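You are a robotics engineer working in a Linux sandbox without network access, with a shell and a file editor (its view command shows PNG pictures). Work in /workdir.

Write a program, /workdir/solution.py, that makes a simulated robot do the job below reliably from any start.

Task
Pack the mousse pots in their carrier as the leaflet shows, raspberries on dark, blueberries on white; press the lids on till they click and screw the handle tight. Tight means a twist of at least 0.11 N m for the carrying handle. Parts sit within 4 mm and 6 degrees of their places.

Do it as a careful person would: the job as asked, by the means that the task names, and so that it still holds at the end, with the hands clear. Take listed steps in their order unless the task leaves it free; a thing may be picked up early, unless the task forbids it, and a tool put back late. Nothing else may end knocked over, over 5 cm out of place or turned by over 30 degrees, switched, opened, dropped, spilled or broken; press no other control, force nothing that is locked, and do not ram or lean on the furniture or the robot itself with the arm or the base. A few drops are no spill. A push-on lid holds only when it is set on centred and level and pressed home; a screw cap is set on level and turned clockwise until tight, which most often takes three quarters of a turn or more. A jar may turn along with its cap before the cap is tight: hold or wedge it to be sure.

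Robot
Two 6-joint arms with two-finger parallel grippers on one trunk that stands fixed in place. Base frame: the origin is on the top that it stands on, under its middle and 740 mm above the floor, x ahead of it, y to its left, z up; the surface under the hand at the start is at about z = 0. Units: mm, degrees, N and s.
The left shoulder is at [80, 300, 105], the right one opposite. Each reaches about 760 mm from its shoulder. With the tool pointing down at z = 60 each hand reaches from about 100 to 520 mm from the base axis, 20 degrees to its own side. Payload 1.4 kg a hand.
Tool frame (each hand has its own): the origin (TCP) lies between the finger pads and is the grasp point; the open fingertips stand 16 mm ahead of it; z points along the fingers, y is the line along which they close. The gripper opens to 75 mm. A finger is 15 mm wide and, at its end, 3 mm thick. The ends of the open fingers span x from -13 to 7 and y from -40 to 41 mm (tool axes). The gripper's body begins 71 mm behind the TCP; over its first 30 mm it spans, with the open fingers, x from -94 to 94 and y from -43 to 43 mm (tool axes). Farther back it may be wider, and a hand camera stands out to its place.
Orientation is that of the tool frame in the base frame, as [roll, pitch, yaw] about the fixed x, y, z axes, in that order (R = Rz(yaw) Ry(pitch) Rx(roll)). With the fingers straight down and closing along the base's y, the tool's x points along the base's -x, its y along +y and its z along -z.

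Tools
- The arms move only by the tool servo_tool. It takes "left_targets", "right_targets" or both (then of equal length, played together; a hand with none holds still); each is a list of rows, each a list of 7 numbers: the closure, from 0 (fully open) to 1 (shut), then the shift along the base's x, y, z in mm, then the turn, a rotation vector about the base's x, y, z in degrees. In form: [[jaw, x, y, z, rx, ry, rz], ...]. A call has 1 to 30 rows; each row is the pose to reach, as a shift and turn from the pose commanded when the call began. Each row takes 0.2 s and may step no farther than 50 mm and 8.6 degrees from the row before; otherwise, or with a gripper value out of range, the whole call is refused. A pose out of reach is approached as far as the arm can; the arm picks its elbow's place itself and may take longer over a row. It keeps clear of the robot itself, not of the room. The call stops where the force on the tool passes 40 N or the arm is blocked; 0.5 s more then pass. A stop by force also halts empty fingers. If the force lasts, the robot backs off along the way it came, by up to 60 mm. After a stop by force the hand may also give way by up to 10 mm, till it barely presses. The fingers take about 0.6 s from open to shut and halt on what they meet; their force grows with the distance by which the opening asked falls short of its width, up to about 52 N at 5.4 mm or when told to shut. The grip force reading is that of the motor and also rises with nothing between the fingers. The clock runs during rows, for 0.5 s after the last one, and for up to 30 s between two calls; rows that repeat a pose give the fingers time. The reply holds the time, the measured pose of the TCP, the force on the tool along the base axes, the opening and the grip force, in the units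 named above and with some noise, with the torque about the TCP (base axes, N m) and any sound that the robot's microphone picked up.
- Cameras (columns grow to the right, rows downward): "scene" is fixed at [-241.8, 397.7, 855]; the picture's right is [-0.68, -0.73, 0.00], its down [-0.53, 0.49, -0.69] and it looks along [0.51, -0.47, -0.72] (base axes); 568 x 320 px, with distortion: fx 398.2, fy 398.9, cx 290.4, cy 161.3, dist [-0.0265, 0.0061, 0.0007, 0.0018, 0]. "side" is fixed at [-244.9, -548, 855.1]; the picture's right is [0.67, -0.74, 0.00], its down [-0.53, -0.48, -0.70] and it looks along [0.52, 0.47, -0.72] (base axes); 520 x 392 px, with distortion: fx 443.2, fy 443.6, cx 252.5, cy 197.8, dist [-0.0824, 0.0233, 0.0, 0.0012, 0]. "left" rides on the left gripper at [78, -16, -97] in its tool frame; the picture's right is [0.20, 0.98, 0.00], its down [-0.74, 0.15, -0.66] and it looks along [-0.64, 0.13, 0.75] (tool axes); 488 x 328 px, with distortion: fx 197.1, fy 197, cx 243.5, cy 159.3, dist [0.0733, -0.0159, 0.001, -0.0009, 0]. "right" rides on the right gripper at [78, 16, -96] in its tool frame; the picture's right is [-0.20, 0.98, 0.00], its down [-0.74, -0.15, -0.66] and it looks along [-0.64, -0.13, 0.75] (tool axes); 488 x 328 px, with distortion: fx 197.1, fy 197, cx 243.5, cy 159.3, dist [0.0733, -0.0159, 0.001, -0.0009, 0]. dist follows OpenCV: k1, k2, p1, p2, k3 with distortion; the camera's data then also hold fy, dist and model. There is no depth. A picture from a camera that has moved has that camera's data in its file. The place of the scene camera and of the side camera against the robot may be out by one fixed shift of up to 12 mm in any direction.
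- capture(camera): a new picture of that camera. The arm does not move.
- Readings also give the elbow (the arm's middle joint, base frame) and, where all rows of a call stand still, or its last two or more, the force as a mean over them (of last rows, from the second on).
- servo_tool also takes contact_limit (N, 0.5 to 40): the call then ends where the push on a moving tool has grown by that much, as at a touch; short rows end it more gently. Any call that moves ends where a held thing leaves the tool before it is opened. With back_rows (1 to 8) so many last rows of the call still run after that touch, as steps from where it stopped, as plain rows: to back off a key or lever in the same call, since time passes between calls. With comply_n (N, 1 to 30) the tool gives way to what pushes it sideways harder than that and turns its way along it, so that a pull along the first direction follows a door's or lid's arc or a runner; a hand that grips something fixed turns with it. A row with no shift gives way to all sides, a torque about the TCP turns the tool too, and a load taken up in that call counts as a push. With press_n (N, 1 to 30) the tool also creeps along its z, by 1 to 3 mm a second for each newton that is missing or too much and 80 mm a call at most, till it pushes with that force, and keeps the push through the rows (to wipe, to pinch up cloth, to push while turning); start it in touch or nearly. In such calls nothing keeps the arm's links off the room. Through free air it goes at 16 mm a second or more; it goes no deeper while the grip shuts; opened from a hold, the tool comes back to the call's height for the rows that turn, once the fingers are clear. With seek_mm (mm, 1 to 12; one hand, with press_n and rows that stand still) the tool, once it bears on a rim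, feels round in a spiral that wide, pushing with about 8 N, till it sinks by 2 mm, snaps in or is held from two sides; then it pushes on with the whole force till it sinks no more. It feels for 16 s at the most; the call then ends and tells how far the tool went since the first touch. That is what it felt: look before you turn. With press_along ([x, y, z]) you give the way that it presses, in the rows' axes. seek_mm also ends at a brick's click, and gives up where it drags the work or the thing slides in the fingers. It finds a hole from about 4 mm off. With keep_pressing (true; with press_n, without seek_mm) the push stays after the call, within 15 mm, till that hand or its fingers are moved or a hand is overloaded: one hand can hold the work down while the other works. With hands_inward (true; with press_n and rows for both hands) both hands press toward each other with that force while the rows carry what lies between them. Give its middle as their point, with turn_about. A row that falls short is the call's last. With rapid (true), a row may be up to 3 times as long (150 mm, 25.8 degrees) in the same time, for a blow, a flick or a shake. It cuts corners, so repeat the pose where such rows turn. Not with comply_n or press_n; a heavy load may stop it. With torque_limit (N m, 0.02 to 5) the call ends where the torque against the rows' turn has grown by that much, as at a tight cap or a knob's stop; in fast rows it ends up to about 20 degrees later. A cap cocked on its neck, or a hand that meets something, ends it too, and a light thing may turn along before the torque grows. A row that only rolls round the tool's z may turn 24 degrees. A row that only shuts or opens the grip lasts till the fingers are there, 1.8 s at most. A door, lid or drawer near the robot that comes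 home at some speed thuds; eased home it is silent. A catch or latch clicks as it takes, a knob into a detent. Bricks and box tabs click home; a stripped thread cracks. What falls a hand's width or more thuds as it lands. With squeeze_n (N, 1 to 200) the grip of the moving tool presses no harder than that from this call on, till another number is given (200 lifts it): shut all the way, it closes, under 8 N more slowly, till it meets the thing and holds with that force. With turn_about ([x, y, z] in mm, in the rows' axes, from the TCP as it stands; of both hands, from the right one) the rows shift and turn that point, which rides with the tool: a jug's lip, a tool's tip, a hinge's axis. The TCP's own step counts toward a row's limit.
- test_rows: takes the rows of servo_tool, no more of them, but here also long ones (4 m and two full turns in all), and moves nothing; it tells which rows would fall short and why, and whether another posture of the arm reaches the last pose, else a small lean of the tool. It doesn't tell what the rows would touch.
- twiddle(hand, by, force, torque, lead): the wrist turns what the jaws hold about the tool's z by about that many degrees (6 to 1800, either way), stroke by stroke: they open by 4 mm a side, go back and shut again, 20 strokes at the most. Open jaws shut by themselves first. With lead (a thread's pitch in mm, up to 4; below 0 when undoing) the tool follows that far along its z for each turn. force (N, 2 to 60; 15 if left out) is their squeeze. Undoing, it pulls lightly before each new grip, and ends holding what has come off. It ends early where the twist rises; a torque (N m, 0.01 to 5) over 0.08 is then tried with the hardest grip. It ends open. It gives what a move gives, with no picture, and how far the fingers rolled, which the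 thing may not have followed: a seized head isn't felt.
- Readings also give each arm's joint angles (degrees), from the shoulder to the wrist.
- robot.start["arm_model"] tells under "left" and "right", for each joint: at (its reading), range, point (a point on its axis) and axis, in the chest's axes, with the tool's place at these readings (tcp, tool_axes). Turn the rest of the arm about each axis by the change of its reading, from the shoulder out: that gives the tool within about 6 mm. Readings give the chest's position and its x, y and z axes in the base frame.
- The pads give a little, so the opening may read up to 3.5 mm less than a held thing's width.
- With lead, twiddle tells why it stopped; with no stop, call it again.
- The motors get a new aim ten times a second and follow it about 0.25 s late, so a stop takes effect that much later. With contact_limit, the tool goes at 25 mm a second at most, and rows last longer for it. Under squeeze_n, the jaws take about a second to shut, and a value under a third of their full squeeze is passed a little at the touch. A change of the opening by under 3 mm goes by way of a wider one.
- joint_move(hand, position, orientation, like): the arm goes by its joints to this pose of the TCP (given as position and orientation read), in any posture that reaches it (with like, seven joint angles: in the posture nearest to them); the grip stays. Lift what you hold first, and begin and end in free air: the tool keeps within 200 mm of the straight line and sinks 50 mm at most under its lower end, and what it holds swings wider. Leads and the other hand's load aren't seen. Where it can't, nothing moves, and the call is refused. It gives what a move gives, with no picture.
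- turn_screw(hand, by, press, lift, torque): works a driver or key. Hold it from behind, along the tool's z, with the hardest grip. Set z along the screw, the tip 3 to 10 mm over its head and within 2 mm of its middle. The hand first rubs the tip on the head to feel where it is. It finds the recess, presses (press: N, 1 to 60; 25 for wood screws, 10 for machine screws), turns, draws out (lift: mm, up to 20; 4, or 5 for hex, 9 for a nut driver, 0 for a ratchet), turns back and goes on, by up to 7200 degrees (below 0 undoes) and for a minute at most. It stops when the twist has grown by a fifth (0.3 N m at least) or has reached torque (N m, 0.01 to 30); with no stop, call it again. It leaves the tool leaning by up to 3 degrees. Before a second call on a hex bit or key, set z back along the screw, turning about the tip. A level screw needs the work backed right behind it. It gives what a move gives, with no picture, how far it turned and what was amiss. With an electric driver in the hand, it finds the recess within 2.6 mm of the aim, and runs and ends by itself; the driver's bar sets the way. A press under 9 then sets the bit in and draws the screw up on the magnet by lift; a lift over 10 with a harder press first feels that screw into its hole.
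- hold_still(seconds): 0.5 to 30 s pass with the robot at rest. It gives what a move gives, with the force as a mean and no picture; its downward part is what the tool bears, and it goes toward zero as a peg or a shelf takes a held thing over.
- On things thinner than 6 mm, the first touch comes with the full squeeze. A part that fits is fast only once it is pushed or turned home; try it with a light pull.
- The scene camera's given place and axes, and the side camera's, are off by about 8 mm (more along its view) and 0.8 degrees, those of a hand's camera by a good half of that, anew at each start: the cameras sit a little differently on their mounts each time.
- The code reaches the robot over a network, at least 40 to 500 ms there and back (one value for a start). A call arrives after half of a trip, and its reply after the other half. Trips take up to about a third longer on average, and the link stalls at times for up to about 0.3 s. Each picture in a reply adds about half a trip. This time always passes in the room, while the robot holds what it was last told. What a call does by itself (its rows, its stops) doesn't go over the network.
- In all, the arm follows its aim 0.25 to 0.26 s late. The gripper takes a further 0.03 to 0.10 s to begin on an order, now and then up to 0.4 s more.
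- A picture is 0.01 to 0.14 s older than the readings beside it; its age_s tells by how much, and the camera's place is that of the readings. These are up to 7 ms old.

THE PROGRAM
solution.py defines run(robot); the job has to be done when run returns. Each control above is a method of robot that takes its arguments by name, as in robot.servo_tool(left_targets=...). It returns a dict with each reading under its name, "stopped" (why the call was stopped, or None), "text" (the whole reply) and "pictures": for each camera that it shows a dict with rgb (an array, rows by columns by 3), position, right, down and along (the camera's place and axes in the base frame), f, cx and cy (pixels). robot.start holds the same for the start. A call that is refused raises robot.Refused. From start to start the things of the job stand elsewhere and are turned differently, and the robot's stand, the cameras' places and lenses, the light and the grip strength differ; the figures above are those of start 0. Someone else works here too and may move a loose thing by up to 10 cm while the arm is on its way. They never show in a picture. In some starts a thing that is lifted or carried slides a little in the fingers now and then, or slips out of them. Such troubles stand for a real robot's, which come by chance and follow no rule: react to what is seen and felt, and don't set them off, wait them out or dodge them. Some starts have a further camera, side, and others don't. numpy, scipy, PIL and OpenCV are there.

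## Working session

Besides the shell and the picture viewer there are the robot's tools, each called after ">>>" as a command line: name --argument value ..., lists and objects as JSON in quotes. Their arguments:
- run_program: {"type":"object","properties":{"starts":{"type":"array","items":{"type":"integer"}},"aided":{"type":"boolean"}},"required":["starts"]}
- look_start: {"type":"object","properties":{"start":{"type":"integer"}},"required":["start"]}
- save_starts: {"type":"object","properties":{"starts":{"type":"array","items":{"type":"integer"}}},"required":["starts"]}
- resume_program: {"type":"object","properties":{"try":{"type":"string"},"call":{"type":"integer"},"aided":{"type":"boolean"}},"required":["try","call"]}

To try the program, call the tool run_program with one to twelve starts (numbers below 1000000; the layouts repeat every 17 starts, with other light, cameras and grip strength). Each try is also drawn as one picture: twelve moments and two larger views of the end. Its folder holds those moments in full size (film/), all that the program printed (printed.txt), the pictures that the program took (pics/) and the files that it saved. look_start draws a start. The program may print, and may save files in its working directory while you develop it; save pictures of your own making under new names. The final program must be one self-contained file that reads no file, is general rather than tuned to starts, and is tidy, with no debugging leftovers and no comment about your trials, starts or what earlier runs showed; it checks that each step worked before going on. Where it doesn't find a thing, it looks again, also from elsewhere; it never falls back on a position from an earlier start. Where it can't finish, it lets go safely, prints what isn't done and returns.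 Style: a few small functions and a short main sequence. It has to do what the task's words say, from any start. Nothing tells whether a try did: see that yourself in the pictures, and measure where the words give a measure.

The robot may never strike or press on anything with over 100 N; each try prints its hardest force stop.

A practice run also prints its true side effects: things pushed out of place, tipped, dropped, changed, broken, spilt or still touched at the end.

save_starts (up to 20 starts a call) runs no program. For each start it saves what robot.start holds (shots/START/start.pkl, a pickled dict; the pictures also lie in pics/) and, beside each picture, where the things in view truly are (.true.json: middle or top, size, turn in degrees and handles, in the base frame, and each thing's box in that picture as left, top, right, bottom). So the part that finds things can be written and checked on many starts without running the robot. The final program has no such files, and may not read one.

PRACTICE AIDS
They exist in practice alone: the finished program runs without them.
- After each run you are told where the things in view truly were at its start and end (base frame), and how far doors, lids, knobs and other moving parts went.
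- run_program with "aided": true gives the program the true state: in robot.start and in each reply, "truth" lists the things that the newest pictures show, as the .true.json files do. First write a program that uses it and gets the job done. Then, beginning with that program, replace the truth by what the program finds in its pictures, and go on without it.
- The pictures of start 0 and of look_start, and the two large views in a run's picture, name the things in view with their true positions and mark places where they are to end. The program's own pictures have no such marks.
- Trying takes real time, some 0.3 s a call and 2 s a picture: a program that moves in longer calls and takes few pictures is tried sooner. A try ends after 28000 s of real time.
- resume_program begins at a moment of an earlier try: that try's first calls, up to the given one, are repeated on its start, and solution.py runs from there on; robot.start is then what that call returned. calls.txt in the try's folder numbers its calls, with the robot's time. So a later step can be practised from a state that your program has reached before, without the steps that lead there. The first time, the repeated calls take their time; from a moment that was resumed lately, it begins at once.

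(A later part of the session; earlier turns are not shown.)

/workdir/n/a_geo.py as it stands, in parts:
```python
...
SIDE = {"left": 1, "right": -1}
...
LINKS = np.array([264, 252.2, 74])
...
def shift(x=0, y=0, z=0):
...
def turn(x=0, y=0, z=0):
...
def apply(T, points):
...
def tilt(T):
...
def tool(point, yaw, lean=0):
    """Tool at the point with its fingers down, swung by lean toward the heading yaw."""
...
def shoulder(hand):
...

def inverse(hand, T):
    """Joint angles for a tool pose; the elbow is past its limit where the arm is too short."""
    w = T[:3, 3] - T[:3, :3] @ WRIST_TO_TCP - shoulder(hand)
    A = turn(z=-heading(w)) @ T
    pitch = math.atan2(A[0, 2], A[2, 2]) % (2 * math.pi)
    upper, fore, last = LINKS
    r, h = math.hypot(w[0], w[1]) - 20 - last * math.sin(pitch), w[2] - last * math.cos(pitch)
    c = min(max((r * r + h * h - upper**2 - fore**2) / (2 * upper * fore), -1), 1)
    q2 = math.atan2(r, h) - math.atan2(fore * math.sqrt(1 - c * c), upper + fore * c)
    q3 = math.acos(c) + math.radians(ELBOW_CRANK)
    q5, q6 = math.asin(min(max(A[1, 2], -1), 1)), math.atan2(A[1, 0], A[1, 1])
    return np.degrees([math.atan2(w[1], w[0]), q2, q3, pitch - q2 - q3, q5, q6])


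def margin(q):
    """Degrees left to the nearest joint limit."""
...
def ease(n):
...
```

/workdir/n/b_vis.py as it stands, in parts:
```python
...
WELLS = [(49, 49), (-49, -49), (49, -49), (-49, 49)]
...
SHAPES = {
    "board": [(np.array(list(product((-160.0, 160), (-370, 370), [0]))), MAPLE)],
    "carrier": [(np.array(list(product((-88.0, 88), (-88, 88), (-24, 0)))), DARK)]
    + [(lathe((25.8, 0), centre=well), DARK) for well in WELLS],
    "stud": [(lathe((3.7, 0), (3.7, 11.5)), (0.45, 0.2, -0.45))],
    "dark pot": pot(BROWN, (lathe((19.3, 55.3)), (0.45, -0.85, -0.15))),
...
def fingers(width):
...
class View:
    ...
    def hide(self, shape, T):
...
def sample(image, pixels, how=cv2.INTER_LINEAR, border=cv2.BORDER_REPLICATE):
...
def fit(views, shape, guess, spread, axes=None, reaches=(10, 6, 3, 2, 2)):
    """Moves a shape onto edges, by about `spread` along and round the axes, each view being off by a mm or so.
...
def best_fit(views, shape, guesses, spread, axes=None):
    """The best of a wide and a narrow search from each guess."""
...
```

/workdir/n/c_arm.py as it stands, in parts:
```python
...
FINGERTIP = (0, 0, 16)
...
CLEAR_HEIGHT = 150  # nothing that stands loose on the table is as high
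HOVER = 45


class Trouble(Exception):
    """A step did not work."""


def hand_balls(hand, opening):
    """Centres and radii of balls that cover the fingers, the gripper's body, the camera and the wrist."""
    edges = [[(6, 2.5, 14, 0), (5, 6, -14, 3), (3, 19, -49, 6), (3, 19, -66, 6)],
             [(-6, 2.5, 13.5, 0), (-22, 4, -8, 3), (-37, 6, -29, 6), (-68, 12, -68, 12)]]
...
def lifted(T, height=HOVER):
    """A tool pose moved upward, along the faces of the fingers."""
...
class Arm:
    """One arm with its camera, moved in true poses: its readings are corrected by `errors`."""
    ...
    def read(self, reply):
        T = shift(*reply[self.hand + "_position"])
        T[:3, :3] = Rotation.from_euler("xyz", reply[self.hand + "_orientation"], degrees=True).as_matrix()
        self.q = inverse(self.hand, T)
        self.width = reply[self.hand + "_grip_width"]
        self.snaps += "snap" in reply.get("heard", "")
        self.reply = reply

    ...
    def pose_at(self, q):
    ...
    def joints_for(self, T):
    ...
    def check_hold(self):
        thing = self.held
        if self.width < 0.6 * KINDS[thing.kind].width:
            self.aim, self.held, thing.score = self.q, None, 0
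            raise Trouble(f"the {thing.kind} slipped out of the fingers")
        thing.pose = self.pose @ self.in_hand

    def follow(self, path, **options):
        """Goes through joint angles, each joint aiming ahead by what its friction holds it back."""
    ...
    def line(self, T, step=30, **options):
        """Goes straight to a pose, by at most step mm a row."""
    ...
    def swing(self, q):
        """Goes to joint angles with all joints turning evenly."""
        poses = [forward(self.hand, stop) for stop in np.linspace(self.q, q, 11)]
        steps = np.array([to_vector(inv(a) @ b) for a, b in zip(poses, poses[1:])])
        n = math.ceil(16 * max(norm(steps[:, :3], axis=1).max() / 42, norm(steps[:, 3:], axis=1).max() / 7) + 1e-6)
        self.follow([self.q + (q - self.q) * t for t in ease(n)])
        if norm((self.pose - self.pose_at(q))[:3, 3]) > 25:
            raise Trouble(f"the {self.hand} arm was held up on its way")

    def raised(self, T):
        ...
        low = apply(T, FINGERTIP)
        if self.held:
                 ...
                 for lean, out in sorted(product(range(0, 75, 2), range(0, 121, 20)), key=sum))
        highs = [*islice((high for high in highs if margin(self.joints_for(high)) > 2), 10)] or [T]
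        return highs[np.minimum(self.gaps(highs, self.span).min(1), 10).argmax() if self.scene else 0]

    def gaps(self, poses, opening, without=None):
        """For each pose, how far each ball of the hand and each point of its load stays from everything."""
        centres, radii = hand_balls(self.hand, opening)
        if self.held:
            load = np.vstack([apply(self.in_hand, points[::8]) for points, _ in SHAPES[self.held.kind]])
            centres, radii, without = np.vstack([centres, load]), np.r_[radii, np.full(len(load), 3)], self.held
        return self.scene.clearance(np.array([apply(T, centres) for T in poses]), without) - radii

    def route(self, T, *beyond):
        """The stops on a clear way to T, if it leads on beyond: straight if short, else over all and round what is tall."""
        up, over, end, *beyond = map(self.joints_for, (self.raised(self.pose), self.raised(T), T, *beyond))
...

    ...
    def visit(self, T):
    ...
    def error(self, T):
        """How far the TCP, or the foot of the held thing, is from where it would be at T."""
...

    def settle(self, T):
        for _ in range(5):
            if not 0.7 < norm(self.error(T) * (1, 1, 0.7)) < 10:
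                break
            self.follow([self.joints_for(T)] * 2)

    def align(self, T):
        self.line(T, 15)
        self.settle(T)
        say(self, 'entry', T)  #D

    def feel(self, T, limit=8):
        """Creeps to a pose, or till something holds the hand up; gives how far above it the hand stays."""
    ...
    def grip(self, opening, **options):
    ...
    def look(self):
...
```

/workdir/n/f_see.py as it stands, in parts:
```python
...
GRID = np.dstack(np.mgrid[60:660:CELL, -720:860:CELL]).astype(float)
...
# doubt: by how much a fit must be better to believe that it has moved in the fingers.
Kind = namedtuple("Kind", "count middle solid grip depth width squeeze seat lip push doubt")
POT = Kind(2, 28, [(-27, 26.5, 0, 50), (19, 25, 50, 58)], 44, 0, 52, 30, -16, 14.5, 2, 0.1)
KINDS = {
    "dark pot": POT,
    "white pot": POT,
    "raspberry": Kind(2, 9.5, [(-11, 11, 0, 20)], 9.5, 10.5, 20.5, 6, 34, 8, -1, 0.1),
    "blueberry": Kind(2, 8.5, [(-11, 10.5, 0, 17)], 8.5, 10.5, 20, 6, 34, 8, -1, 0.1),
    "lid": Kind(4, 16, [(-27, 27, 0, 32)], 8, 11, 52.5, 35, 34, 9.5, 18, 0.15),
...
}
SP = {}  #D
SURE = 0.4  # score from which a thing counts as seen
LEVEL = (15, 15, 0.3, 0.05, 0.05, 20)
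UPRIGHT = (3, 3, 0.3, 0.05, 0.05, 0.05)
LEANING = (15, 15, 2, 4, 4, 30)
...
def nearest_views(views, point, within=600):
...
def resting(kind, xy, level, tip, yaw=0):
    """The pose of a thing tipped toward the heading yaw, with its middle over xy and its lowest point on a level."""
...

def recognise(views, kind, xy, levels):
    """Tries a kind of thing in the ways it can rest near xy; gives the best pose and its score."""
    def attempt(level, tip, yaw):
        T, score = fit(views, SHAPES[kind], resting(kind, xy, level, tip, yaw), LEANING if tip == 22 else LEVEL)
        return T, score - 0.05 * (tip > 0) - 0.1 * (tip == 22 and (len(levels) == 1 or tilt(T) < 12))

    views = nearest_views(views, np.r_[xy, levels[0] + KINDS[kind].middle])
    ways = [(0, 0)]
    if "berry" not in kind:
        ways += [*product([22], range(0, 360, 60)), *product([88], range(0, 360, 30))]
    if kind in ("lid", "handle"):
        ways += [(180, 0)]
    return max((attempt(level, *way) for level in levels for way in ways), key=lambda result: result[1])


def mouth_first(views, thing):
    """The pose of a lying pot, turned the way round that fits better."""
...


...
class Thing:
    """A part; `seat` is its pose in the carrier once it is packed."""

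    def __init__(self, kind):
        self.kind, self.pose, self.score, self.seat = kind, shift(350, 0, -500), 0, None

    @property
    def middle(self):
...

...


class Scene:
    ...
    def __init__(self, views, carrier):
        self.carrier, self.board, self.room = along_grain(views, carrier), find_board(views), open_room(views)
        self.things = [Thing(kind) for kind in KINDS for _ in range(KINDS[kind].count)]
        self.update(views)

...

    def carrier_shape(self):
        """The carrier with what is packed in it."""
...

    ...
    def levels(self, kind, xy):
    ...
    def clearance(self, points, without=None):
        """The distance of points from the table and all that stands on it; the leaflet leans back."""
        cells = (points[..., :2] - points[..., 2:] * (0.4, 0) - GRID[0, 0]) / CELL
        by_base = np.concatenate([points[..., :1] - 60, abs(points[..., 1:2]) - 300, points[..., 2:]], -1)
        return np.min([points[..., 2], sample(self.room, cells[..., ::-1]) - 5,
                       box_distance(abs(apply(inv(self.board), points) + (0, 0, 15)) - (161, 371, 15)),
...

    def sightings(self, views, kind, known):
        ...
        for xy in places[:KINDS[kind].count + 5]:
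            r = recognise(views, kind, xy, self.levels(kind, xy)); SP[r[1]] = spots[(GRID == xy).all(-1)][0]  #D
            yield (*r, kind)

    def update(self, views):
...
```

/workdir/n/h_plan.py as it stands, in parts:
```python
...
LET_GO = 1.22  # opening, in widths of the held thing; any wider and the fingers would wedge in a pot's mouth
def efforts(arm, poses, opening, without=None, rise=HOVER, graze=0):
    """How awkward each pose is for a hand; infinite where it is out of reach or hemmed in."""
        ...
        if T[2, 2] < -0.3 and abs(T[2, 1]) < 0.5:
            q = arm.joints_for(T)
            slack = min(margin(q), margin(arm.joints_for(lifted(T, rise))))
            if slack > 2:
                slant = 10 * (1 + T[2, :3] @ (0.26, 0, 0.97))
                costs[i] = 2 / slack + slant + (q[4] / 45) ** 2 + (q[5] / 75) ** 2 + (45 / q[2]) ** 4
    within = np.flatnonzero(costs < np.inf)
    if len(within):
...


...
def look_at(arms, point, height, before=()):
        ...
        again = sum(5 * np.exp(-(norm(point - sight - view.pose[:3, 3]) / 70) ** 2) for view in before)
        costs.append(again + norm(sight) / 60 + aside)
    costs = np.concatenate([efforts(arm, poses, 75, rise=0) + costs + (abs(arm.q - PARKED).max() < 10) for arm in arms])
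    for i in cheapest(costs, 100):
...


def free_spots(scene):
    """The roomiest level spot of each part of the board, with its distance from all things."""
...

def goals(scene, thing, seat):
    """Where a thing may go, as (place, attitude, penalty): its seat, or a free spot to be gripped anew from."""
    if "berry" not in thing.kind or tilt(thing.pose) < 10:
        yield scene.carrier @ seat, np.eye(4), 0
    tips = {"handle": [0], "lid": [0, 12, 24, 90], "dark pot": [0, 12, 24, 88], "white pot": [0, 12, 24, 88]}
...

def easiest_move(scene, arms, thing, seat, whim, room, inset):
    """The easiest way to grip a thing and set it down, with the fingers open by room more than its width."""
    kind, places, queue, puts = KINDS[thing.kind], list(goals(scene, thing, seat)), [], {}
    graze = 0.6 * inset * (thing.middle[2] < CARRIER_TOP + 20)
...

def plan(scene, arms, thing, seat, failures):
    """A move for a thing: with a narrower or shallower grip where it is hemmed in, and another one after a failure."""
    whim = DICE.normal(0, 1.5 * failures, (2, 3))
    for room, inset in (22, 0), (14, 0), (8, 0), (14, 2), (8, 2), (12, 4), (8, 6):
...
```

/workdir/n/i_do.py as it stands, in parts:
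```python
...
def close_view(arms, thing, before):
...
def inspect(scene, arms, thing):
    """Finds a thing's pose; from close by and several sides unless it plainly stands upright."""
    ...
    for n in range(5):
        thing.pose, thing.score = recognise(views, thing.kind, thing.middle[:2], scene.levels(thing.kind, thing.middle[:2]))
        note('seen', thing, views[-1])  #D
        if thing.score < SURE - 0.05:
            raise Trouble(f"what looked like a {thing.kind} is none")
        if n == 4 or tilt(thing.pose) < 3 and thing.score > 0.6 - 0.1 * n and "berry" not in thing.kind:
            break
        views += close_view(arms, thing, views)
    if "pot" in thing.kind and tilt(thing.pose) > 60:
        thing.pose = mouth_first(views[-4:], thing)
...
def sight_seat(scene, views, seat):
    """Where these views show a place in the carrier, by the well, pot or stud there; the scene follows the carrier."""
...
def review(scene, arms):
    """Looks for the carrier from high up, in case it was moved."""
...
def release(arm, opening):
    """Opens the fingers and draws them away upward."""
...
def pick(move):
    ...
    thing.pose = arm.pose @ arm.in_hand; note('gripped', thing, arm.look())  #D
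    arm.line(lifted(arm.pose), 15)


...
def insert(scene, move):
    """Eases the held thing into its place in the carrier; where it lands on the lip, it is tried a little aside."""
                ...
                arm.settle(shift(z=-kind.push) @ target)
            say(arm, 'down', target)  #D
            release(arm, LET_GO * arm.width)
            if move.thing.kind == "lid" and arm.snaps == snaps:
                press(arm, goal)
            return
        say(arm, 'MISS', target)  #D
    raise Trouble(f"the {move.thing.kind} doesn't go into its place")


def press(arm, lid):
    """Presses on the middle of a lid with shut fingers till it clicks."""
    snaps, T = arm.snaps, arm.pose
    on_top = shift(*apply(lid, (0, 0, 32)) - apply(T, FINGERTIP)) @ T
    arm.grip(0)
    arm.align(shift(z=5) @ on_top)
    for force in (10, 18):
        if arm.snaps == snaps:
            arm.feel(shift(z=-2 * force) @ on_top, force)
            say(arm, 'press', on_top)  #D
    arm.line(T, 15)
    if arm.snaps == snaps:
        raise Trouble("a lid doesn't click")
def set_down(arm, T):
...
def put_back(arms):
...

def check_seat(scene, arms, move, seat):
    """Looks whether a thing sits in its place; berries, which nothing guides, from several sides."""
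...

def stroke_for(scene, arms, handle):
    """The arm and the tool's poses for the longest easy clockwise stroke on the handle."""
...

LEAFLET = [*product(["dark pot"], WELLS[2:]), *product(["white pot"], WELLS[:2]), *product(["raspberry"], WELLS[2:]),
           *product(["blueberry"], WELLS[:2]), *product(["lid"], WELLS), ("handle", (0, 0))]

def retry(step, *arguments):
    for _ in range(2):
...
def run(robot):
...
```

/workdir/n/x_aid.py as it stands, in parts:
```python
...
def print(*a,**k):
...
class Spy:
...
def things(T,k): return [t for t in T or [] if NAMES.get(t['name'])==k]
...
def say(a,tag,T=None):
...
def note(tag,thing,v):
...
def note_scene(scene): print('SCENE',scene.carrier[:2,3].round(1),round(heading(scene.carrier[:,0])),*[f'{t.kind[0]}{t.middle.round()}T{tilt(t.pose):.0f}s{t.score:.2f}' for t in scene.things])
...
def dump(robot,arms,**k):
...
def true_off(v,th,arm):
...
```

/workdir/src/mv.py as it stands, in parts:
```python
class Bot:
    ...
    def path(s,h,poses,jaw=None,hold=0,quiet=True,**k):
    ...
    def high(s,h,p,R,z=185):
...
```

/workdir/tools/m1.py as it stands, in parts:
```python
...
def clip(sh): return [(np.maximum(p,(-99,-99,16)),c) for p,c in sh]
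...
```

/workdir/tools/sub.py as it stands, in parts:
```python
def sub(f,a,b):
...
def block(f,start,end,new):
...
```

```bash
cd /workdir && export OMP_NUM_THREADS=1 OPENBLAS_NUM_THREADS=1 && cp -r n n_bak_0830 && cat > /tmp/e.py <<'E'
import sys; sys.path.insert(0,'tools')
from sub import *
sub('n/a_geo.py','''def inverse(hand, T):''','''def forearm(hand, q):
    """The elbow, the bend just beyond it and the far end of the forearm."""
    a = np.radians([q[1], q[1] + q[2] - 90, q[1] + q[2]])
    links = np.c_[np.sin(a), 0 * a, np.cos(a)] * [[LINKS[0]], [60], [245]]
    return apply(shift(*shoulder(hand)) @ turn(z=q[0]) @ shift(20), links.cumsum(0))


def inverse(hand, T):''')
block('n/c_arm.py','    def gaps(self','    def route(self','''    def gaps(self, poses, opening, without=None):
        """For each pose, how far each ball of the hand and forearm and each point of the load stays from everything."""
        centres, radii = hand_balls(self.hand, opening)
        if self.held:
            load = np.vstack([apply(self.in_hand, points[::8]) for points, _ in SHAPES[self.held.kind]])
            centres, radii, without = np.vstack([centres, load]), np.r_[radii, np.full(len(load), 3)], self.held
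        points = np.array([np.vstack([apply(T, centres), forearm(self.hand, self.joints_for(T))]) for T in poses])
        return self.scene.clearance(points, without) - np.r_[radii, 40, 40, 40]

''')
sub('n/c_arm.py','''        self.follow([self.q + (q - self.q) * t for t in ease(n)])
        if norm((self.pose - self.pose_at(q))[:3, 3]) > 25:''','''        played = self.follow([self.q + (q - self.q) * t for t in ease(n)])
        if norm((self.pose - self.pose_at(q))[:3, 3]) > (45 if played else 25):''')
sub('n/c_arm.py','''        highs = [*islice((high for high in highs if margin(self.joints_for(high)) > 2), 10)] or [T]
''','''        elbow = min(STEADY_ELBOW, self.joints_for(T)[2]) * bool(self.held)
        highs = [*islice((high for high in highs if margin(q := self.joints_for(high)) > 2 and q[2] >= elbow), 10)] or [T]
''')
sub('n/c_arm.py','''HOVER = 45
''','''HOVER = 45
STEADY_ELBOW = 52  # with a straighter elbow a loaded arm sways
''')
block('n/c_arm.py','    def settle(self','    def align(self','''    def settle(self, T):
        """Corrects what is left of the way to a pose, and gives way if that makes the hand press on something."""
        for _ in range(5):
            if not 0.7 < norm(self.error(T) * (1, 1, 0.7)) < 10:
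                break
            self.follow([self.joints_for(T)] * 2)
            if norm(self.force) > 5.5:
                say(self, 'PUSH', T)  #D
                self.follow([self.joints_for(shift(*np.clip(self.force, -8, 8)) @ self.pose)] * 2)
                break

''')
sub('n/c_arm.py','''        self.width = reply[self.hand + "_grip_width"]
''','''        self.width, self.force = reply[self.hand + "_grip_width"], reply[self.hand + "_ft_force"]
''')
sub('n/f_see.py','''sample(self.room, cells[..., ::-1]) - 5,''','''sample(self.room, cells[..., ::-1]) - np.where(points[..., 0] < 60, 65, 5),''')
sub('n/f_see.py','''        """The distance of points from the table and all that stands on it; the leaflet leans back."""''','''        """The distance of points from the table and all that stands on it.

        The leaflet leans back, and where the wall runs on unseen beside the robot, something may jut out of it.
        """''')
sub('n/h_plan.py','''            q = arm.joints_for(T)
            slack = min(margin(q), margin(arm.joints_for(lifted(T, rise))))
''','''            q, high = arm.joints_for(T), arm.joints_for(lifted(T, rise))
            slack = min(margin(q), margin(high))
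''')
sub('n/h_plan.py','''                costs[i] = 2 / slack + slant + (q[4] / 45) ** 2 + (q[5] / 75) ** 2 + (45 / q[2]) ** 4
''','''                elbow = (STEADY_ELBOW / min(q[2], high[2])) ** 6 + (min(q[1], 0) / 42) ** 4
                costs[i] = 2 / slack + slant + elbow + (q[4] / 45) ** 2 + (q[5] / 75) ** 2
''')
sub('n/h_plan.py','''        costs.append(again + norm(sight) / 60 + aside)
''','''        hidden = arms[0].scene.clearance(point - np.arange(20, 141, 15)[None, :, None] * sight / norm(sight)) < 8
        costs.append(again + 0.7 * hidden.sum() + norm(sight) / 60 + aside)
''')
block('n/f_see.py','def recognise(','def mouth_first(','''def recognise(views, kind, xy, levels):
    """Tries a kind of thing in the ways it can rest near xy, also across a step; gives the best pose and its score."""
    def attempt(level, tip, yaw):
        leans = tip not in (0, 88, 180)
        T, score = fit(views, SHAPES[kind], resting(kind, xy, level, tip, yaw), LEANING if leans else LEVEL)
        return T, score - 0.05 * (tip > 0) - 0.03 * (leans and tip > 22) - 0.1 * (leans and (len(levels) == 1 or tilt(T) < 12))

    views = nearest_views(views, np.r_[xy, levels[0] + KINDS[kind].middle])
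    ways = [(0, 0)]
    if "berry" not in kind:
        ways += [(180, 0), *product([22], range(0, 360, 60)), *product([88], range(0, 360, 30))]
        ways += [*product([42, 158], range(0, 360, 60)), *product([78, 98], range(0, 360, 30))] * (len(levels) > 1)
    return max((attempt(level, *way) for level in levels for way in ways), key=lambda result: result[1])


''')
sub('n/i_do.py','''        thing.pose, thing.score = recognise(views, thing.kind, thing.middle[:2], scene.levels(thing.kind, thing.middle[:2]))
        note('seen', thing, views[-1])  #D
        if thing.score < SURE - 0.05:
            raise Trouble(f"what looked like a {thing.kind} is none")
''','''        pose, thing.score = recognise(views, thing.kind, thing.middle[:2], scene.levels(thing.kind, thing.middle[:2]))
        if thing.score > SURE - 0.05:
            thing.pose = pose
        elif n >= 2:
            note('none', thing, views[-1])  #D
            raise Trouble(f"what looked like a {thing.kind} is none")
        note('seen', thing, views[-1])  #D
''')
sub('n/i_do.py','''            say(arm, 'down', target)  #D
            release(arm, LET_GO * arm.width)
''','''            if move.thing.kind == "lid" and arm.snaps == snaps:
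                arm.feel(shift(z=-2 * kind.push) @ target, 14)
            say(arm, 'down', target)  #D
            release(arm, LET_GO * arm.width)
''')
block('n/i_do.py','def press(arm','    for force in (10, 18)','''def press(arm, lid):
    """Presses on the middle of a lid with shut fingers till it clicks."""
    poses = [tool(apply(lid, (0, 0, 32)), yaw, lean) @ shift(*-np.array(FINGERTIP))
             for yaw, lean in product(range(0, 360, 15), range(0, 50, 10))]
    snaps, on_top = arm.snaps, poses[efforts(arm, poses, 0, rise=25).argmin()]
    arm.grip(0)
    arm.visit(lifted(on_top, 25))
    arm.align(shift(z=6) @ on_top)
''')
sub('n/i_do.py','''    arm.line(T, 15)
    if arm.snaps == snaps:''','''    arm.line(lifted(arm.pose), 15)
    if arm.snaps == snaps:''')
E
python3 /tmp/e.py && python3 --version && cat tools/fake2.py | head -80
```

```text
Python 3.13.15
# dry run: kinematic fake robot + fake vision on a saved layout
import sys,os; sys.path[:0]=['tools']
from j3 import layout, R
import j3, old
from old import *
class Fake:
    Refused=ValueError
    def __init__(s,n):
        s.start=pickle.load(open(f'shots/{n}/start.pkl','rb')); s.r=dict(s.start,stopped=None,text=''); s.t=0; s.pics=0
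    def servo_tool(s,**k):
        for h in SIDE:
            if h+'_targets' in k:
                rows=np.array(k[h+'_targets']); p=np.array(s.r[h+'_position']); R=Rotation.from_euler('xyz',s.r[h+'_orientation'],degrees=True)
                Rs=Rotation.from_rotvec(np.vstack([[0,0,0],rows[:,4:]]),degrees=True)
                assert len(rows)<=30 and norm(np.diff(np.vstack([[0,0,0],rows[:,1:4]]),axis=0),axis=1).max()<50 and np.degrees((Rs[1:]*Rs[:-1].inv()).magnitude()).max()<8.6
                s.r[h+'_position']=p+rows[-1,1:4]; s.r[h+'_orientation']=(Rs[-1]*R).as_euler('xyz',degrees=True); s.t+=len(rows)*.2+.8
                s.r[h+'_grip_width']=max(75*(1-rows[-1,0]),s.w); s.r['heard']='snap' if 'contact_limit' in k else ''
        return dict(s.r)
    def hold_still(s,**k): s.t+=.8; return dict(s.r)
    def capture(s,camera): s.pics+=1; return s.start
    def test_rows(s,**k):
        assert len(list(k.values())[0])<=30; return {'text':''}
n=int(sys.argv[1]); F=Fake(n); F.w=0; sc,_=layout(n)
def gb(arms):
    for a in arms: a.line(a.raised(a.pose),15); a.scene=sc
    return sc
old.get_bearings=gb; old.fit=lambda v,s,g,*a,**k:(g,.9); Scene.update=lambda s,v:None
def rec(v,k,xy,l):
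    t=min(sc.things,key=lambda t:norm(t.middle[:2]-xy)+99*(t.kind!=k)); F.w=KINDS[k].width
    return (resting(k,xy,15,0) if 5<tilt(t.pose)<25 and abs(bottom(k,t.pose)-14)<1.5 else t.pose),.9
old.recognise=rec; old.mouth_first=lambda v,t:t.pose
old.FRICTION*=0; old.review=lambda s,a:None; old.check_grip=lambda v:None; os.makedirs(f"/tmp/fk{n}",exist_ok=True); os.chdir(f"/tmp/fk{n}")
for k in KINDS:
    if sum(t.kind==k for t in sc.things)<KINDS[k].count: t=Thing(k); t.pose=shift(*free_spots(sc)[0][0]); t.score=1; sc.things.insert(0,t)
old.run(F); print(F.t,F.pics)
```

```bash
cd /workdir && export OMP_NUM_THREADS=1 OPENBLAS_NUM_THREADS=1 && cat tools/j3.py | head -30; cat tools/old.py; cat rs; ls n/exp; grep -n "\.seat\b" n/*.py | cut -c1-170
```

```text
from ds import *
import sys,time,json
from multiprocessing import Pool
cv2.setNumThreads(1)
class R:
    def __init__(s,n): s.start=pickle.load(open(f'shots/{n}/start.pkl','rb'))
    def test_rows(s,**k): return {'text':''}
def layout(n):
    T={}
    for f in glob.glob(f'shots/{n}/pics/*.true.json'):
        for t in json.load(open(f))['things']: T[(t['name'],tuple(t['centre']))]=t
    T=list(T.values()); sc=Scene.__new__(Scene); sc.carrier=tpose(things(T,'carrier')[0]); B=[t for t in T if 'board' in t['name']][0]; LF=[t for t in T if 'leaflet' in t['name']][0]['centre']
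    sc.board=shift(*B['centre'][:2],15)@turn(z=B['yaw']+90); large=np.uint8((abs(GRID[...,1]-B['centre'][1])>540)|((GRID[...,0]>LF[0]-96)&(abs(GRID[...,1]-LF[1])<210+.3*(GRID[...,0]-540))))
    large[(abs(GRID) < (470, 415)).all(-1)] = 0
    sc.room=CELL*(cv2.distanceTransform(1-large,cv2.DIST_L2,5)-cv2.distanceTransform(large,cv2.DIST_L2,5)); sc.things=[]
    for k in KINDS:
        for t in things(T,k):
            th=Thing(k); c=apply(inv(sc.board),t['centre']); e=abs(c[:2])-(160,370); h=heading(sc.board[:3,:2]@(np.sign(c[:2])*(e==e.max())))
            if k=='handle' and t['tilt']>50: h=-62
            th.pose=shift(*t['centre'])@turn(z=h)@turn(y=t['tilt'])@shift(z=-t['size'][2]/2); th.score=1; sc.things.append(th)
    arms=[Arm(R(n),h) for h in SIDE]
    for a in arms: a.scene=sc; a.q=a.aim=PARKED
    return sc,arms
def one(n):
    import io,contextlib
    sc,arms=layout(n); o=io.StringIO(); W=WELLS
    with contextlib.redirect_stdout(o):
        for k,ws in(('dark pot',W[2:]),('white pot',W[:2]),('raspberry',W[2:]),('blueberry',W[:2]),('lid',W),('handle',[(0,0)])):
            for th,w in zip([t for t in sc.things if t.kind==k],ws):
                for i in range(5):
import sys; sys.path[:0]=['tools']
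from data import *
import glob as _g
for _f in sorted(_g.glob('n/[a-w]_*.py')): exec(open(_f).read())
exec(open('n/x_aid.py').read())
def oview(s):
    v=View(dict(s['cam'],rgb=img(s)),s['T']); v.free[212:]=0; v.hide(fingers(s['read'][s['hand']+'_grip_width']),s['T']@inv(s['M'])); return v
#!/usr/bin/env python3
# rs RUN VIEW [exp] : build solution.py that resumes after that view; exp file defines go(robot,scene,arms,arm)
import sys,pickle,zlib,base64,os
run,i=sys.argv[1],int(sys.argv[2]); d=pickle.load(open(f'runs/{run}/data.pkl','rb')); v=d['views'][i]
S=dict(arms=d['arms'],board=d['board'],room=d['room'],state=v['state'],hand=v['hand'],n=v['n'])
os.system('./mk')
exp=open(f'n/exp/{sys.argv[3]}.py').read()
open('solution.py','a').write(f'''
{exp}
def run(robot):
    import zlib,base64,traceback
    robot=Spy(robot); S=pickle.loads(zlib.decompress(base64.b64decode({base64.b64encode(zlib.compress(pickle.dumps(S)))})))
    scene,arms=restore(robot,S)
    try: go(robot,scene,arms,[a for a in arms if a.hand==S['hand']][0])
    except Exception: print(traceback.format_exc())
    dump(robot,arms)
''')
print('call',v['n'],v['hand'],v['tag'] and v['tag'][:2])
b1.py
b2.py
b3.py
b4.py
e3.py
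e4.py
e5.py
e6.py
e7.py
e8.py
n/f_see.py:199:        self.kind, self.pose, self.score, self.seat = kind, shift(350, 0, -500), 0, None
n/f_see.py:220:            if thing.seat is not None:
n/f_see.py:221:                thing.pose = self.carrier @ thing.seat
n/f_see.py:226:        parts = [(apply(thing.seat, points), colour) for thing in self.things if thing.seat is not None
n/f_see.py:235:                           [CARRIER_TOP + POT.seat, CARRIER_TOP, BOARD_TOP])
n/f_see.py:237:            if thing.seat is not None and "pot" in thing.kind:
n/f_see.py:238:                height[norm(xy - thing.pose[:2, 3], axis=-1) < 26] = CARRIER_TOP + KINDS["lid"].seat
n/f_see.py:275:            if near and thing.seat is None and thing.score > SURE:
n/i_do.py:195:    thing.seat, thing.score = seat, 1
n/i_do.py:200:    seat = shift(*place, KINDS[kind].seat)
n/i_do.py:201:    thing = max((thing for thing in scene.things if thing.kind == kind and thing.seat is None), key=lambda thing: thing.score)
n/x_aid.py:41:    v.state=sc and dict(carrier=sc.carrier,things=[(t.kind,t.pose,t.score,t.seat) for t in sc.things],held=self.held and sc.things.index(self.held),in_hand=
n/x_aid.py:53:    for k,P,s,seat in st['things']: t=Thing(k); t.pose,t.score,t.seat=P,s,seat; sc.things.append(t)
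```

```bash
cd /workdir && export OMP_NUM_THREADS=1 OPENBLAS_NUM_THREADS=1 && cat > /tmp/e.py <<'E'
import sys; sys.path.insert(0,'tools')
from sub import *
f='n/f_see.py'
sub(f,'''    """A part; `seat` is its pose in the carrier once it is packed."""

    def __init__(self, kind):
        self.kind, self.pose, self.score, self.seat = kind, shift(350, 0, -500), 0, None
''','''    """A part, its score when last seen, and its seat: the pose in the carrier where it belongs."""

    def __init__(self, kind, place):
        self.kind, self.seat = kind, shift(*place, KINDS[kind].seat)
        self.pose, self.score, self.packed = shift(350, 0, -500), 0, False
        self.attempts = self.failures = 0
''')
sub(f,'''[Thing(kind) for kind in KINDS for _ in range(KINDS[kind].count)]''','''[Thing(kind, place) for kind, places in LEAFLET.items() for place in places]''')
s=open(f).read().replace('thing.seat is not None','thing.packed').replace('thing.seat is None','not thing.packed').replace('KINDS[kind].count','len(LEAFLET[kind])')
s=s.replace('"count middle','"middle').replace('Kind(2, ','Kind(').replace('Kind(4, ','Kind(').replace('Kind(1, ','Kind(')
open(f,'w').write(s)
sub(f,'''SP = {}  #D
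''','''LEAFLET = {"dark pot": WELLS[2:], "white pot": WELLS[:2], "raspberry": WELLS[2:], "blueberry": WELLS[:2],
           "lid": WELLS, "handle": [(0, 0)]}
''')
sub(f,'''            r = recognise(views, kind, xy, self.levels(kind, xy)); SP[r[1]] = spots[(GRID == xy).all(-1)][0]  #D
            yield (*r, kind)
''','''            yield *recognise(views, kind, xy, self.levels(kind, xy)), kind
''')
sub(f,'''    def carrier_shape(self):''','''    def uppermost(self):
        """The last thing packed in each place."""
        return list({tuple(thing.seat[:2, 3]): thing for thing in self.things if thing.packed}.values())

    def carrier_shape(self):''')
f='n/c_arm.py'
sub(f,'''    """A step did not work."""
''','''    """A step did not work."""


class Slip(Trouble):
    """A thing fell out of the fingers."""
''')
sub(f,'raise Trouble(f"the {thing.kind} slipped','raise Slip(f"the {thing.kind} slipped')
f='n/h_plan.py'
sub(f,'def goals(scene, thing, seat):','def goals(scene, thing):')
sub(f,'yield scene.carrier @ seat,','yield scene.carrier @ thing.seat,')
sub(f,'def easiest_move(scene, arms, thing, seat, whim','def easiest_move(scene, arms, thing, whim')
sub(f,'list(goals(scene, thing, seat))','list(goals(scene, thing))')
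sub(f,'def plan(scene, arms, thing, seat, failures):','def plan(scene, arms, thing):')
sub(f,'1.5 * failures','min(thing.failures, 4)')
sub(f,'easiest_move(scene, arms, thing, seat, whim','easiest_move(scene, arms, thing, whim')
f='n/i_do.py'
block(f,'def check_seat(','def stroke_for(','''def check_seat(scene, arms, thing, views):
    """Counts a thing as packed if it is seen in its seat; a berry, which nothing guides, from several sides."""
    berry, thing.packed = "berry" in thing.kind, False
    for _ in range(1 + 2 * berry - len(views)):
        views += close_view(arms, thing, views)
    thing.pose, thing.score = best_fit(views, SHAPES[thing.kind], [scene.carrier @ thing.seat], UPRIGHT)
    for v in views: note('seat', thing, v)  #D
    for view in views:
        view.hide(SHAPES[thing.kind], thing.pose)
    off = norm((thing.pose - sight_seat(scene, views, thing.seat))[:2, 3])
    print(f'    off {off:.1f}', true_off(views[-1], thing, None))  #D
    if thing.score < SURE - 0.1 or off > (min(2 + 0.25 * thing.failures, 3.2) if berry else 6):
        raise Trouble(f"the {thing.kind} doesn't sit in its place")
    thing.packed, thing.score = True, 1


def bring(scene, arms, thing):
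    """Brings a thing to its seat, or to a free spot if it has to be gripped anew."""
    inspect(scene, arms, thing)
    move = plan(scene, arms, thing)
    pick(move)
    if move.final:
        insert(scene, move)
        check_seat(scene, arms, thing, [move.arm.look()])
    else:
        set_down(move.arm, move.goal @ inv(move.arm.in_hand))


def pack(scene, arms):
    """Packs all things in the leaflet's order; after a fall, those that it may have hit are checked again."""
    doubtful, upset = [], False
    while waiting := doubtful + [thing for thing in scene.things if not thing.packed]:
        thing, doubtful = waiting[0], doubtful[1:]
        if not thing.attempts: print('STEP', thing.kind, thing.seat[:2, 3], arms[0].robot.n)  #D
        thing.attempts += 1
        if thing.attempts > 20:
            raise Trouble(f"a {thing.kind} could not be packed")
        try:
            if upset:
                put_back(arms)
                review(scene, arms)
            if thing.packed:
                check_seat(scene, arms, thing, [])
            else:
                bring(scene, arms, thing)
            upset = False
        except Trouble as trouble:
            print(f"Trying again: {trouble}.")
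            thing.failures, upset = thing.failures + 1, True
            if isinstance(trouble, Slip):
                doubtful = scene.uppermost()


''')
block(f,'LEAFLET = [','def retry(','')
block(f,'def run(robot)',None,'''def run(robot):
    robot = Spy(robot)  #D
    arms, scene = [Arm(robot, hand) for hand in SIDE], None
    arms[0].other, arms[1].other = arms[::-1]
    try:
        scene = retry(get_bearings, arms)
        note_scene(scene)  #D
        pack(scene, arms)
        print('STEP screw')  #D
        retry(screw, scene, arms)
        print('DONE')  #D
    except Trouble as trouble:
        left_over = [thing.kind for thing in scene.things if not thing.packed] if scene else LEAFLET
        print(f"Stopped: {trouble}. Not done:", *(f"{kind}," for kind in left_over), "tightening the handle.")
    except Exception:  #D
        import traceback; print(traceback.format_exc())  #D
    dump(robot, arms)  #D
    try:
        retry(stand_back, arms)
    except Trouble as trouble:
        print(f"The arms stay where they are: {trouble}.")
''')
f='n/x_aid.py'
sub(f,'(t.kind,t.pose,t.score,t.seat) for','(t.kind,t.pose,t.score,t.seat if t.packed else None) for')
sub(f,"for k,P,s,seat in st['things']: t=Thing(k); t.pose,t.score,t.seat=P,s,seat; sc.things.append(t)","""for (k,P,s,seat),pl in zip(st['things'],sum(LEAFLET.values(),[])):
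        t=Thing(k,pl); t.pose,t.score,t.packed=P,s,seat is not None; sc.things.append(t)""")
sub('tools/j3.py','''        for t in things(T,k):
            th=Thing(k);''','''        for t,pl in zip(things(T,k),LEAFLET[k]):
            th=Thing(k,pl);''')
sub('tools/fake2.py','''<KINDS[k].count: t=Thing(k); t.pose=shift(*free_spots(sc)[0][0]); t.score=1; sc.things.insert(0,t)''','''<len(LEAFLET[k]): t=Thing(k,LEAFLET[k][-1]); t.pose=shift(*free_spots(sc)[0][0]); t.score=1; sc.things.append(t); sc.things.sort(key=lambda t:list(KINDS).index(t.kind))''')
sub('tools/fake2.py','old.recognise=rec;','old.recognise=rec; old.berry_pose=lambda v,t:t.pose;')
E
python3 /tmp/e.py && ./mk && time (for p in "2 13" "4 6" "9 11" "12 14" "8 16"; do for n in $p; do (python3 tools/fake2.py $n 2>&1 | grep -v "get tight" | tail -8 | sed "s/^/$n: /" | cut -c1-200) & done; wait; done)
```

```text
11: 6 the left arm finds no clear way.
16: 4 the right arm finds no clear way.
16: 4 the right arm finds no clear way.
16: 4 the right arm finds no clear way.
16: 4 the right arm finds no clear way.
16: 4 the right arm finds no clear way.
16: 4 Stopped: a white pot could not be packed. Not done: white pot, raspberry, raspberry, blueberry, blueberry, lid, lid, lid, lid, handle, tightening the handle.
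16: 4 the right arm finds no clear way.
16: 4 the right arm finds no clear way.
real	6m37.049s
user	10m47.107s
sys	0m2.392s
```

```bash
cd /workdir && cat tools/fake3.py; grep -n -B14 -m1 "no clear way" /tmp/fk16/log.txt | cut -c1-190; grep -n -B14 -m1 "no clear way" /tmp/fk11/log.txt | cut -c1-190
```

```text
# dry run: kinematic fake robot + fake vision on a saved layout
import sys,os; sys.path[:0]=['tools']
from j3 import layout, R
import j3, old
from old import *
class Fake:
    Refused=ValueError
    def __init__(s,n):
        s.start=pickle.load(open(f'shots/{n}/start.pkl','rb')); s.r=dict(s.start,stopped=None,text=''); s.t=0; s.pics=0
    def servo_tool(s,**k):
        for h in SIDE:
            if h+'_targets' in k:
                rows=np.array(k[h+'_targets']); p=np.array(s.r[h+'_position']); R=Rotation.from_euler('xyz',s.r[h+'_orientation'],degrees=True)
                Rs=Rotation.from_rotvec(np.vstack([[0,0,0],rows[:,4:]]),degrees=True)
                assert len(rows)<=30 and norm(np.diff(np.vstack([[0,0,0],rows[:,1:4]]),axis=0),axis=1).max()<50 and np.degrees((Rs[1:]*Rs[:-1].inv()).magnitude()).max()<8.6
                s.r[h+'_position']=p+rows[-1,1:4]; s.r[h+'_orientation']=(Rs[-1]*R).as_euler('xyz',degrees=True); s.t+=len(rows)*.2+.8
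                s.r[h+'_grip_width']=max(75*(1-rows[-1,0]),s.w); s.r['heard']='snap' if 'contact_limit' in k else ''
        return dict(s.r)
    def hold_still(s,**k): s.t+=.8; return dict(s.r)
    def capture(s,camera): s.pics+=1; return s.start
    def test_rows(s,**k):
        assert len(list(k.values())[0])<=30; return {'text':''}
n=int(sys.argv[1]); F=Fake(n); F.w=0; sc,_=layout(n)
def gb(arms):
    for a in arms: a.line(a.raised(a.pose),15); a.scene=sc
    return sc
old.get_bearings=gb; old.fit=lambda v,s,g,*a,**k:(g,.9); Scene.update=lambda s,v:None
def rec(v,k,xy,l):
    t=min(sc.things,key=lambda t:norm(t.middle[:2]-xy)+99*(t.kind!=k)); F.w=KINDS[k].width
    return (resting(k,xy,15,0) if 5<tilt(t.pose)<25 and abs(bottom(k,t.pose)-14)<1.5 else t.pose),.9
old.recognise=rec; old.mouth_first=lambda v,t:t.pose
old.FRICTION*=0; old.review=lambda s,a:None; old.check_grip=lambda v:None; os.makedirs(f"/tmp/fk{n}",exist_ok=True); os.chdir(f"/tmp/fk{n}")
for k in KINDS:
    if sum(t.kind==k for t in sc.things)<KINDS[k].count: t=Thing(k); t.pose=shift(*free_spots(sc)[0][0]); t.score=1; sc.things.insert(0,t)

_t=Arm.travel
def travel(self,T):
    if not self.route(T):
        up, over, end = map(self.joints_for, (self.raised(self.pose), self.raised(T), T))
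        builtins.print('q',self.q.round(),up.round(),over.round(),end.round(), self.pose[:3,3], self.raised(self.pose)[:3,3],T[:3,3])
        inward = -SIDE[self.hand]
        detours = [[], [(over[0], up)], [(up[0], over)], [((up[0] + over[0]) / 2, ALOFT)], [(0, up), (0, ALOFT), (0, over)]]
        detours += [[(q[0] + swerve * inward, q) for q in (up, over)] for swerve in (15, 30)]
        routes = [[up, *(np.r_[facing, q[1:]] for facing, q in detour), over, end] for detour in detours]
        for stops in routes:
            P=list(map(self.pose_at, between([self.q, *stops], 10)))
            g=self.gaps(P, self.span); builtins.print(g.min(1).round().astype(int)[:30]); i=g.min(1).argmin(); c,r=hand_balls(self.hand,self.span); j=g[i].argmin(); builtins.print(*((c[j],r[j],apply(P[i],c[j])) if j<len(c) else ['load']))
        builtins.print(self.gaps([self.pose, T], self.span).min(1))
        sys.exit()
    _t(self,T)
Arm.travel=travel
old.run(F)
67-    off 0.0 
68-STEP white pot [-49. -49.] 102
69-  v18 seen [130.  48.  26.] T88.0 s0.90 
70-  v19 seen [130.  48.  26.] T88.0 s0.90 
71-  v20 seen [130.  48.  26.] T88.0 s0.90 
72-  v21 seen [130.  48.  26.] T88.0 s0.90 
73-  v22 seen [130.  48.  26.] T88.0 s0.90 
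74- plan right cost 13.0 lean -45 room 22 inset 0 goal [ 284. -109.   23.] tip 0 n 205 [ 94.  30.  93.  70. -41.  94.] [ 70.  13. 123.  54. -44. -76.]
75-  v23 hover [130.  48.  26.] T88.0 s0.90 
76-  #145 t0 entry [ 0. -0.  0.  0.  0.  0.] F [0.2, 0.3, -0.5] w 74.0 snaps 0
77-  ! #146 
78-  #146 t0 round [ 0. -0.  0.  0.  0.  0.] F [0.2, 0.3, -0.5] w 74.0 snaps 1
79-  #147 t0 grip [ 0. -0.  0.  0.  0.  0.] F [0.2, 0.3, -0.5] w 52 snaps 1
80-  v24 gripped [130.  48.  26.] T88.0 s0.90 
81:Trying again: the right arm finds no clear way.
117-    off 0.0 
118-STEP raspberry [-49.  49.] 214
119-  v36 seen [146. 120.  10.] T90.0 s0.90 
120-  v37 seen [146. 120.  10.] T90.0 s0.90 
121-  v38 seen [146. 120.  10.] T90.0 s0.90 
122-  v39 seen [146. 120.  10.] T90.0 s0.90 
123-  v40 seen [146. 120.  10.] T90.0 s0.90 
124- plan left cost 19.6 lean 70 room 22 inset 0 goal [281.  75.  18.] tip 24 n 3912 [-95. -12. 146.  48.  20.  85.] [-47. -15. 148.   1.   5.  -6.]
125-  v41 hover [146. 120.  10.] T90.0 s0.90 
126-  #254 t0 entry [ 0.  0.  0. -0.  0. -0.] F [0.8, -0.3, -0.1] w 42.5 snaps 12
127-  ! #255 
128-  #255 t0 round [ 0.  0.  0. -0.  0. -0.] F [0.8, -0.3, -0.1] w 42.5 snaps 13
129-  #256 t0 grip [ 0.  0.  0. -0.  0. -0.] F [0.8, -0.3, -0.1] w 20.5 snaps 13
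130-  v42 gripped [146. 120.  10.] T90.0 s0.90 
131:Trying again: the left arm finds no clear way.
```

```bash
cd /workdir && export OMP_NUM_THREADS=1 OPENBLAS_NUM_THREADS=1 && python3 - <<'E'
s=open('tools/fake3.py').read(); h=s[s.index('_t=Arm.travel'):]
h=h.replace("if j<len(c) else ['load'])","if j<len(c) else ['load' if j<g.shape[1]-3 else forearm(self.hand,self.joints_for(P[i]))[j-g.shape[1]]])")
open('tools/fake3.py','w').write("exec(open('tools/fake2.py').read().split('old.run(F)')[0])\n"+h)
E
python3 tools/fake3.py 16 > /tmp/a16 2>&1 & python3 tools/fake3.py 11 > /tmp/a11 2>&1; wait; cat /tmp/a16 /tmp/a11 | cut -c1-260
```

```text
q [ 94.  29.  83.  80. -41.  94.] [ 93.  15.  78.  85. -41.  94.] [ 70.   5. 102.  83. -44. -76.] [ 70.   5. 102.  83. -44. -76.] [114.96  55.8   70.87] [115.36  49.38 176.14] [ 283.99 -108.99  194.  ]
[  5   2  -1  -4  -8 -12 -16 -20 -25 -29 -35 -25  -2   9  21  32  43  55  66  77  77  77  77  77  77  77  77  77  77  77]
[ 78.  16. -97.] 28.0 [  7.23  21.54 190.11]
[  5   2  -1  -4  -8 -12 -16 -20 -25 -29 -19  -7   5  17  29  41  54  66  68  69  63  61  63  63  69  78  80  78  77  77]
[ -44.    0. -170.] 50.0 [ 33.85  38.   331.28]
[  5   2  -1  -4  -8 -12 -16 -20 -25 -29 -38 -36 -38 -40 -42 -43 -43 -42 -40 -38 -27 -16  -4   7  19  30  42  53  65  77]
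[ -44.    0. -170.] 50.0 [ 36.86   5.98 302.5 ]
[  5   2  -1  -4  -8 -12 -16 -20 -25 -29 -29 -30 -46 -43 -25  -5 -10 -26 -37 -36 -24 -11   4  20  34  53  59  65  71  77]
[ 78.  16. -97.] 28.0 [-10.93   6.05 237.39]
[  5   2  -1  -4  -8 -12 -16 -20 -25 -29  16  66  69  71  69  71  92  49  24  32  40  44  44  48  56  67  80  95 111 129]
[ -44.    0. -170.] 50.0 [ 33.85  38.   331.28]
[  5   2  -1  -4  -8 -12 -16 -20 -25 -29 -35 -40 -44 -46 -46 -44 -41 -40 -39 -41 -45 -50 -61 -66 -59 -47 -35 -22 -10   3]
[ -44.    0. -170.] 50.0 [  4.91  13.43 311.93]
[  5   2  -1  -4  -8 -12 -16 -20 -25 -29 -40 -46 -44 -40 -41 -40 -31 -43 -29 -13 -35 -38 -54 -49 -55 -69 -68 -59 -62 -58]
[ -44.    0. -100.] 40.0 [  0.62   0.15 250.74]
[ 7.78 76.53]
q [-94. -17. 138.  60.  20.  85.] [-94. -25. 118.  82.  20.  86.] [-47. -22. 120.  37.   5.  -5.] [-47. -20. 140.  14.   5.  -6.] [142.91 120.    64.87] [143.08 122.13 174.93] [278.21  77.86  79.31]
[  5   4   3   3   4   4   5   7   9  11 -10  -9  -7  -4  -1   3   7  12  17  22  22  23  24  24  25  26  26  27  28  28]
[ 58.94 389.51 345.21]
[  5   4   3   3   4   4   5   7   9  11 -12 -11 -10  -9  -7  -4   0   3   8  12  13  14  15  16  17  18  19  20  21  22]
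[ 58.93 390.78 344.63]
[  5   4   3   3   4   4   5   7   9  11  10  17  19  15   6  -7 -21 -37 -36 -37 -51 -42 -21   2   6   8  11  14  18  22]
[ -44.  -66. -100.] 40.0 [  0.76  19.03 273.63]
[ 5  4  3  3  4  4  5  7  9 11 18  0  5 10 14  5 -9  1  9 19 32 36 34 32 31 30 28 26 24 22]
[-84. -88. -74.] 14.0 [ 30.13  17.95 304.11]
[  5   4   3   3   4   4   5   7   9  11 -11  -9  -4   3  13  24  36  50  38  14  20  28  39  53  56  56  58  62  68  73]
[ 51.47 390.39 344.63]
[  5   4   3   3   4   4   5   7   9  11   7   4   1   0   0   1   1   0   0   0 -16 -11  15  27  -5  -3   0   3   6  10]
[-84.  88. -74.] 14.0 [ -0.2   27.83 236.37]
[  5   4   3   3   4   4   5   7   9  11   4   0   1   0   0   3  -1  -4  -1   6  -8 -14 -31 -27 -12  -9 -20 -37 -22  -7]
[-84. -88. -74.] 14.0 [ -5.7    3.17 245.1 ]
[ 6.19 28.5 ]
```

```bash
cd /workdir && ls shots/13/pics shots/11/pics | head -30; python3 -c "
import cv2,numpy as np,glob
ims=[cv2.imread(f) for f in ['runs/022_start13/film/06_535s.png']+sorted(glob.glob('shots/13/pics/*s*e.png'))+sorted(glob.glob('shots/30/pics/*side.png'))+sorted(glob.glob('shots/11/pics/*side.png'))]
print([i.shape for i in ims])
ims=[cv2.resize(i,(560,380)) for i in ims][:4]
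while len(ims)<4: ims.append(ims[0]*0)
cv2.imwrite('v/a.png',np.vstack([np.hstack(ims[:2]),np.hstack(ims[2:])]))"
```

```text
shots/11/pics:
000_left.json
000_left.png
000_left.true.json
000_right.json
000_right.png
000_right.true.json
000_scene.json
000_scene.png
000_scene.true.json
000_side.json
000_side.png
000_side.true.json

shots/13/pics:
000_left.json
000_left.png
000_left.true.json
000_right.json
000_right.png
000_right.true.json
000_scene.json
000_scene.png
000_scene.true.json
000_side.json
000_side.png
000_side.true.json
[(400, 640, 3), (320, 568, 3), (392, 520, 3), (392, 520, 3)]
```

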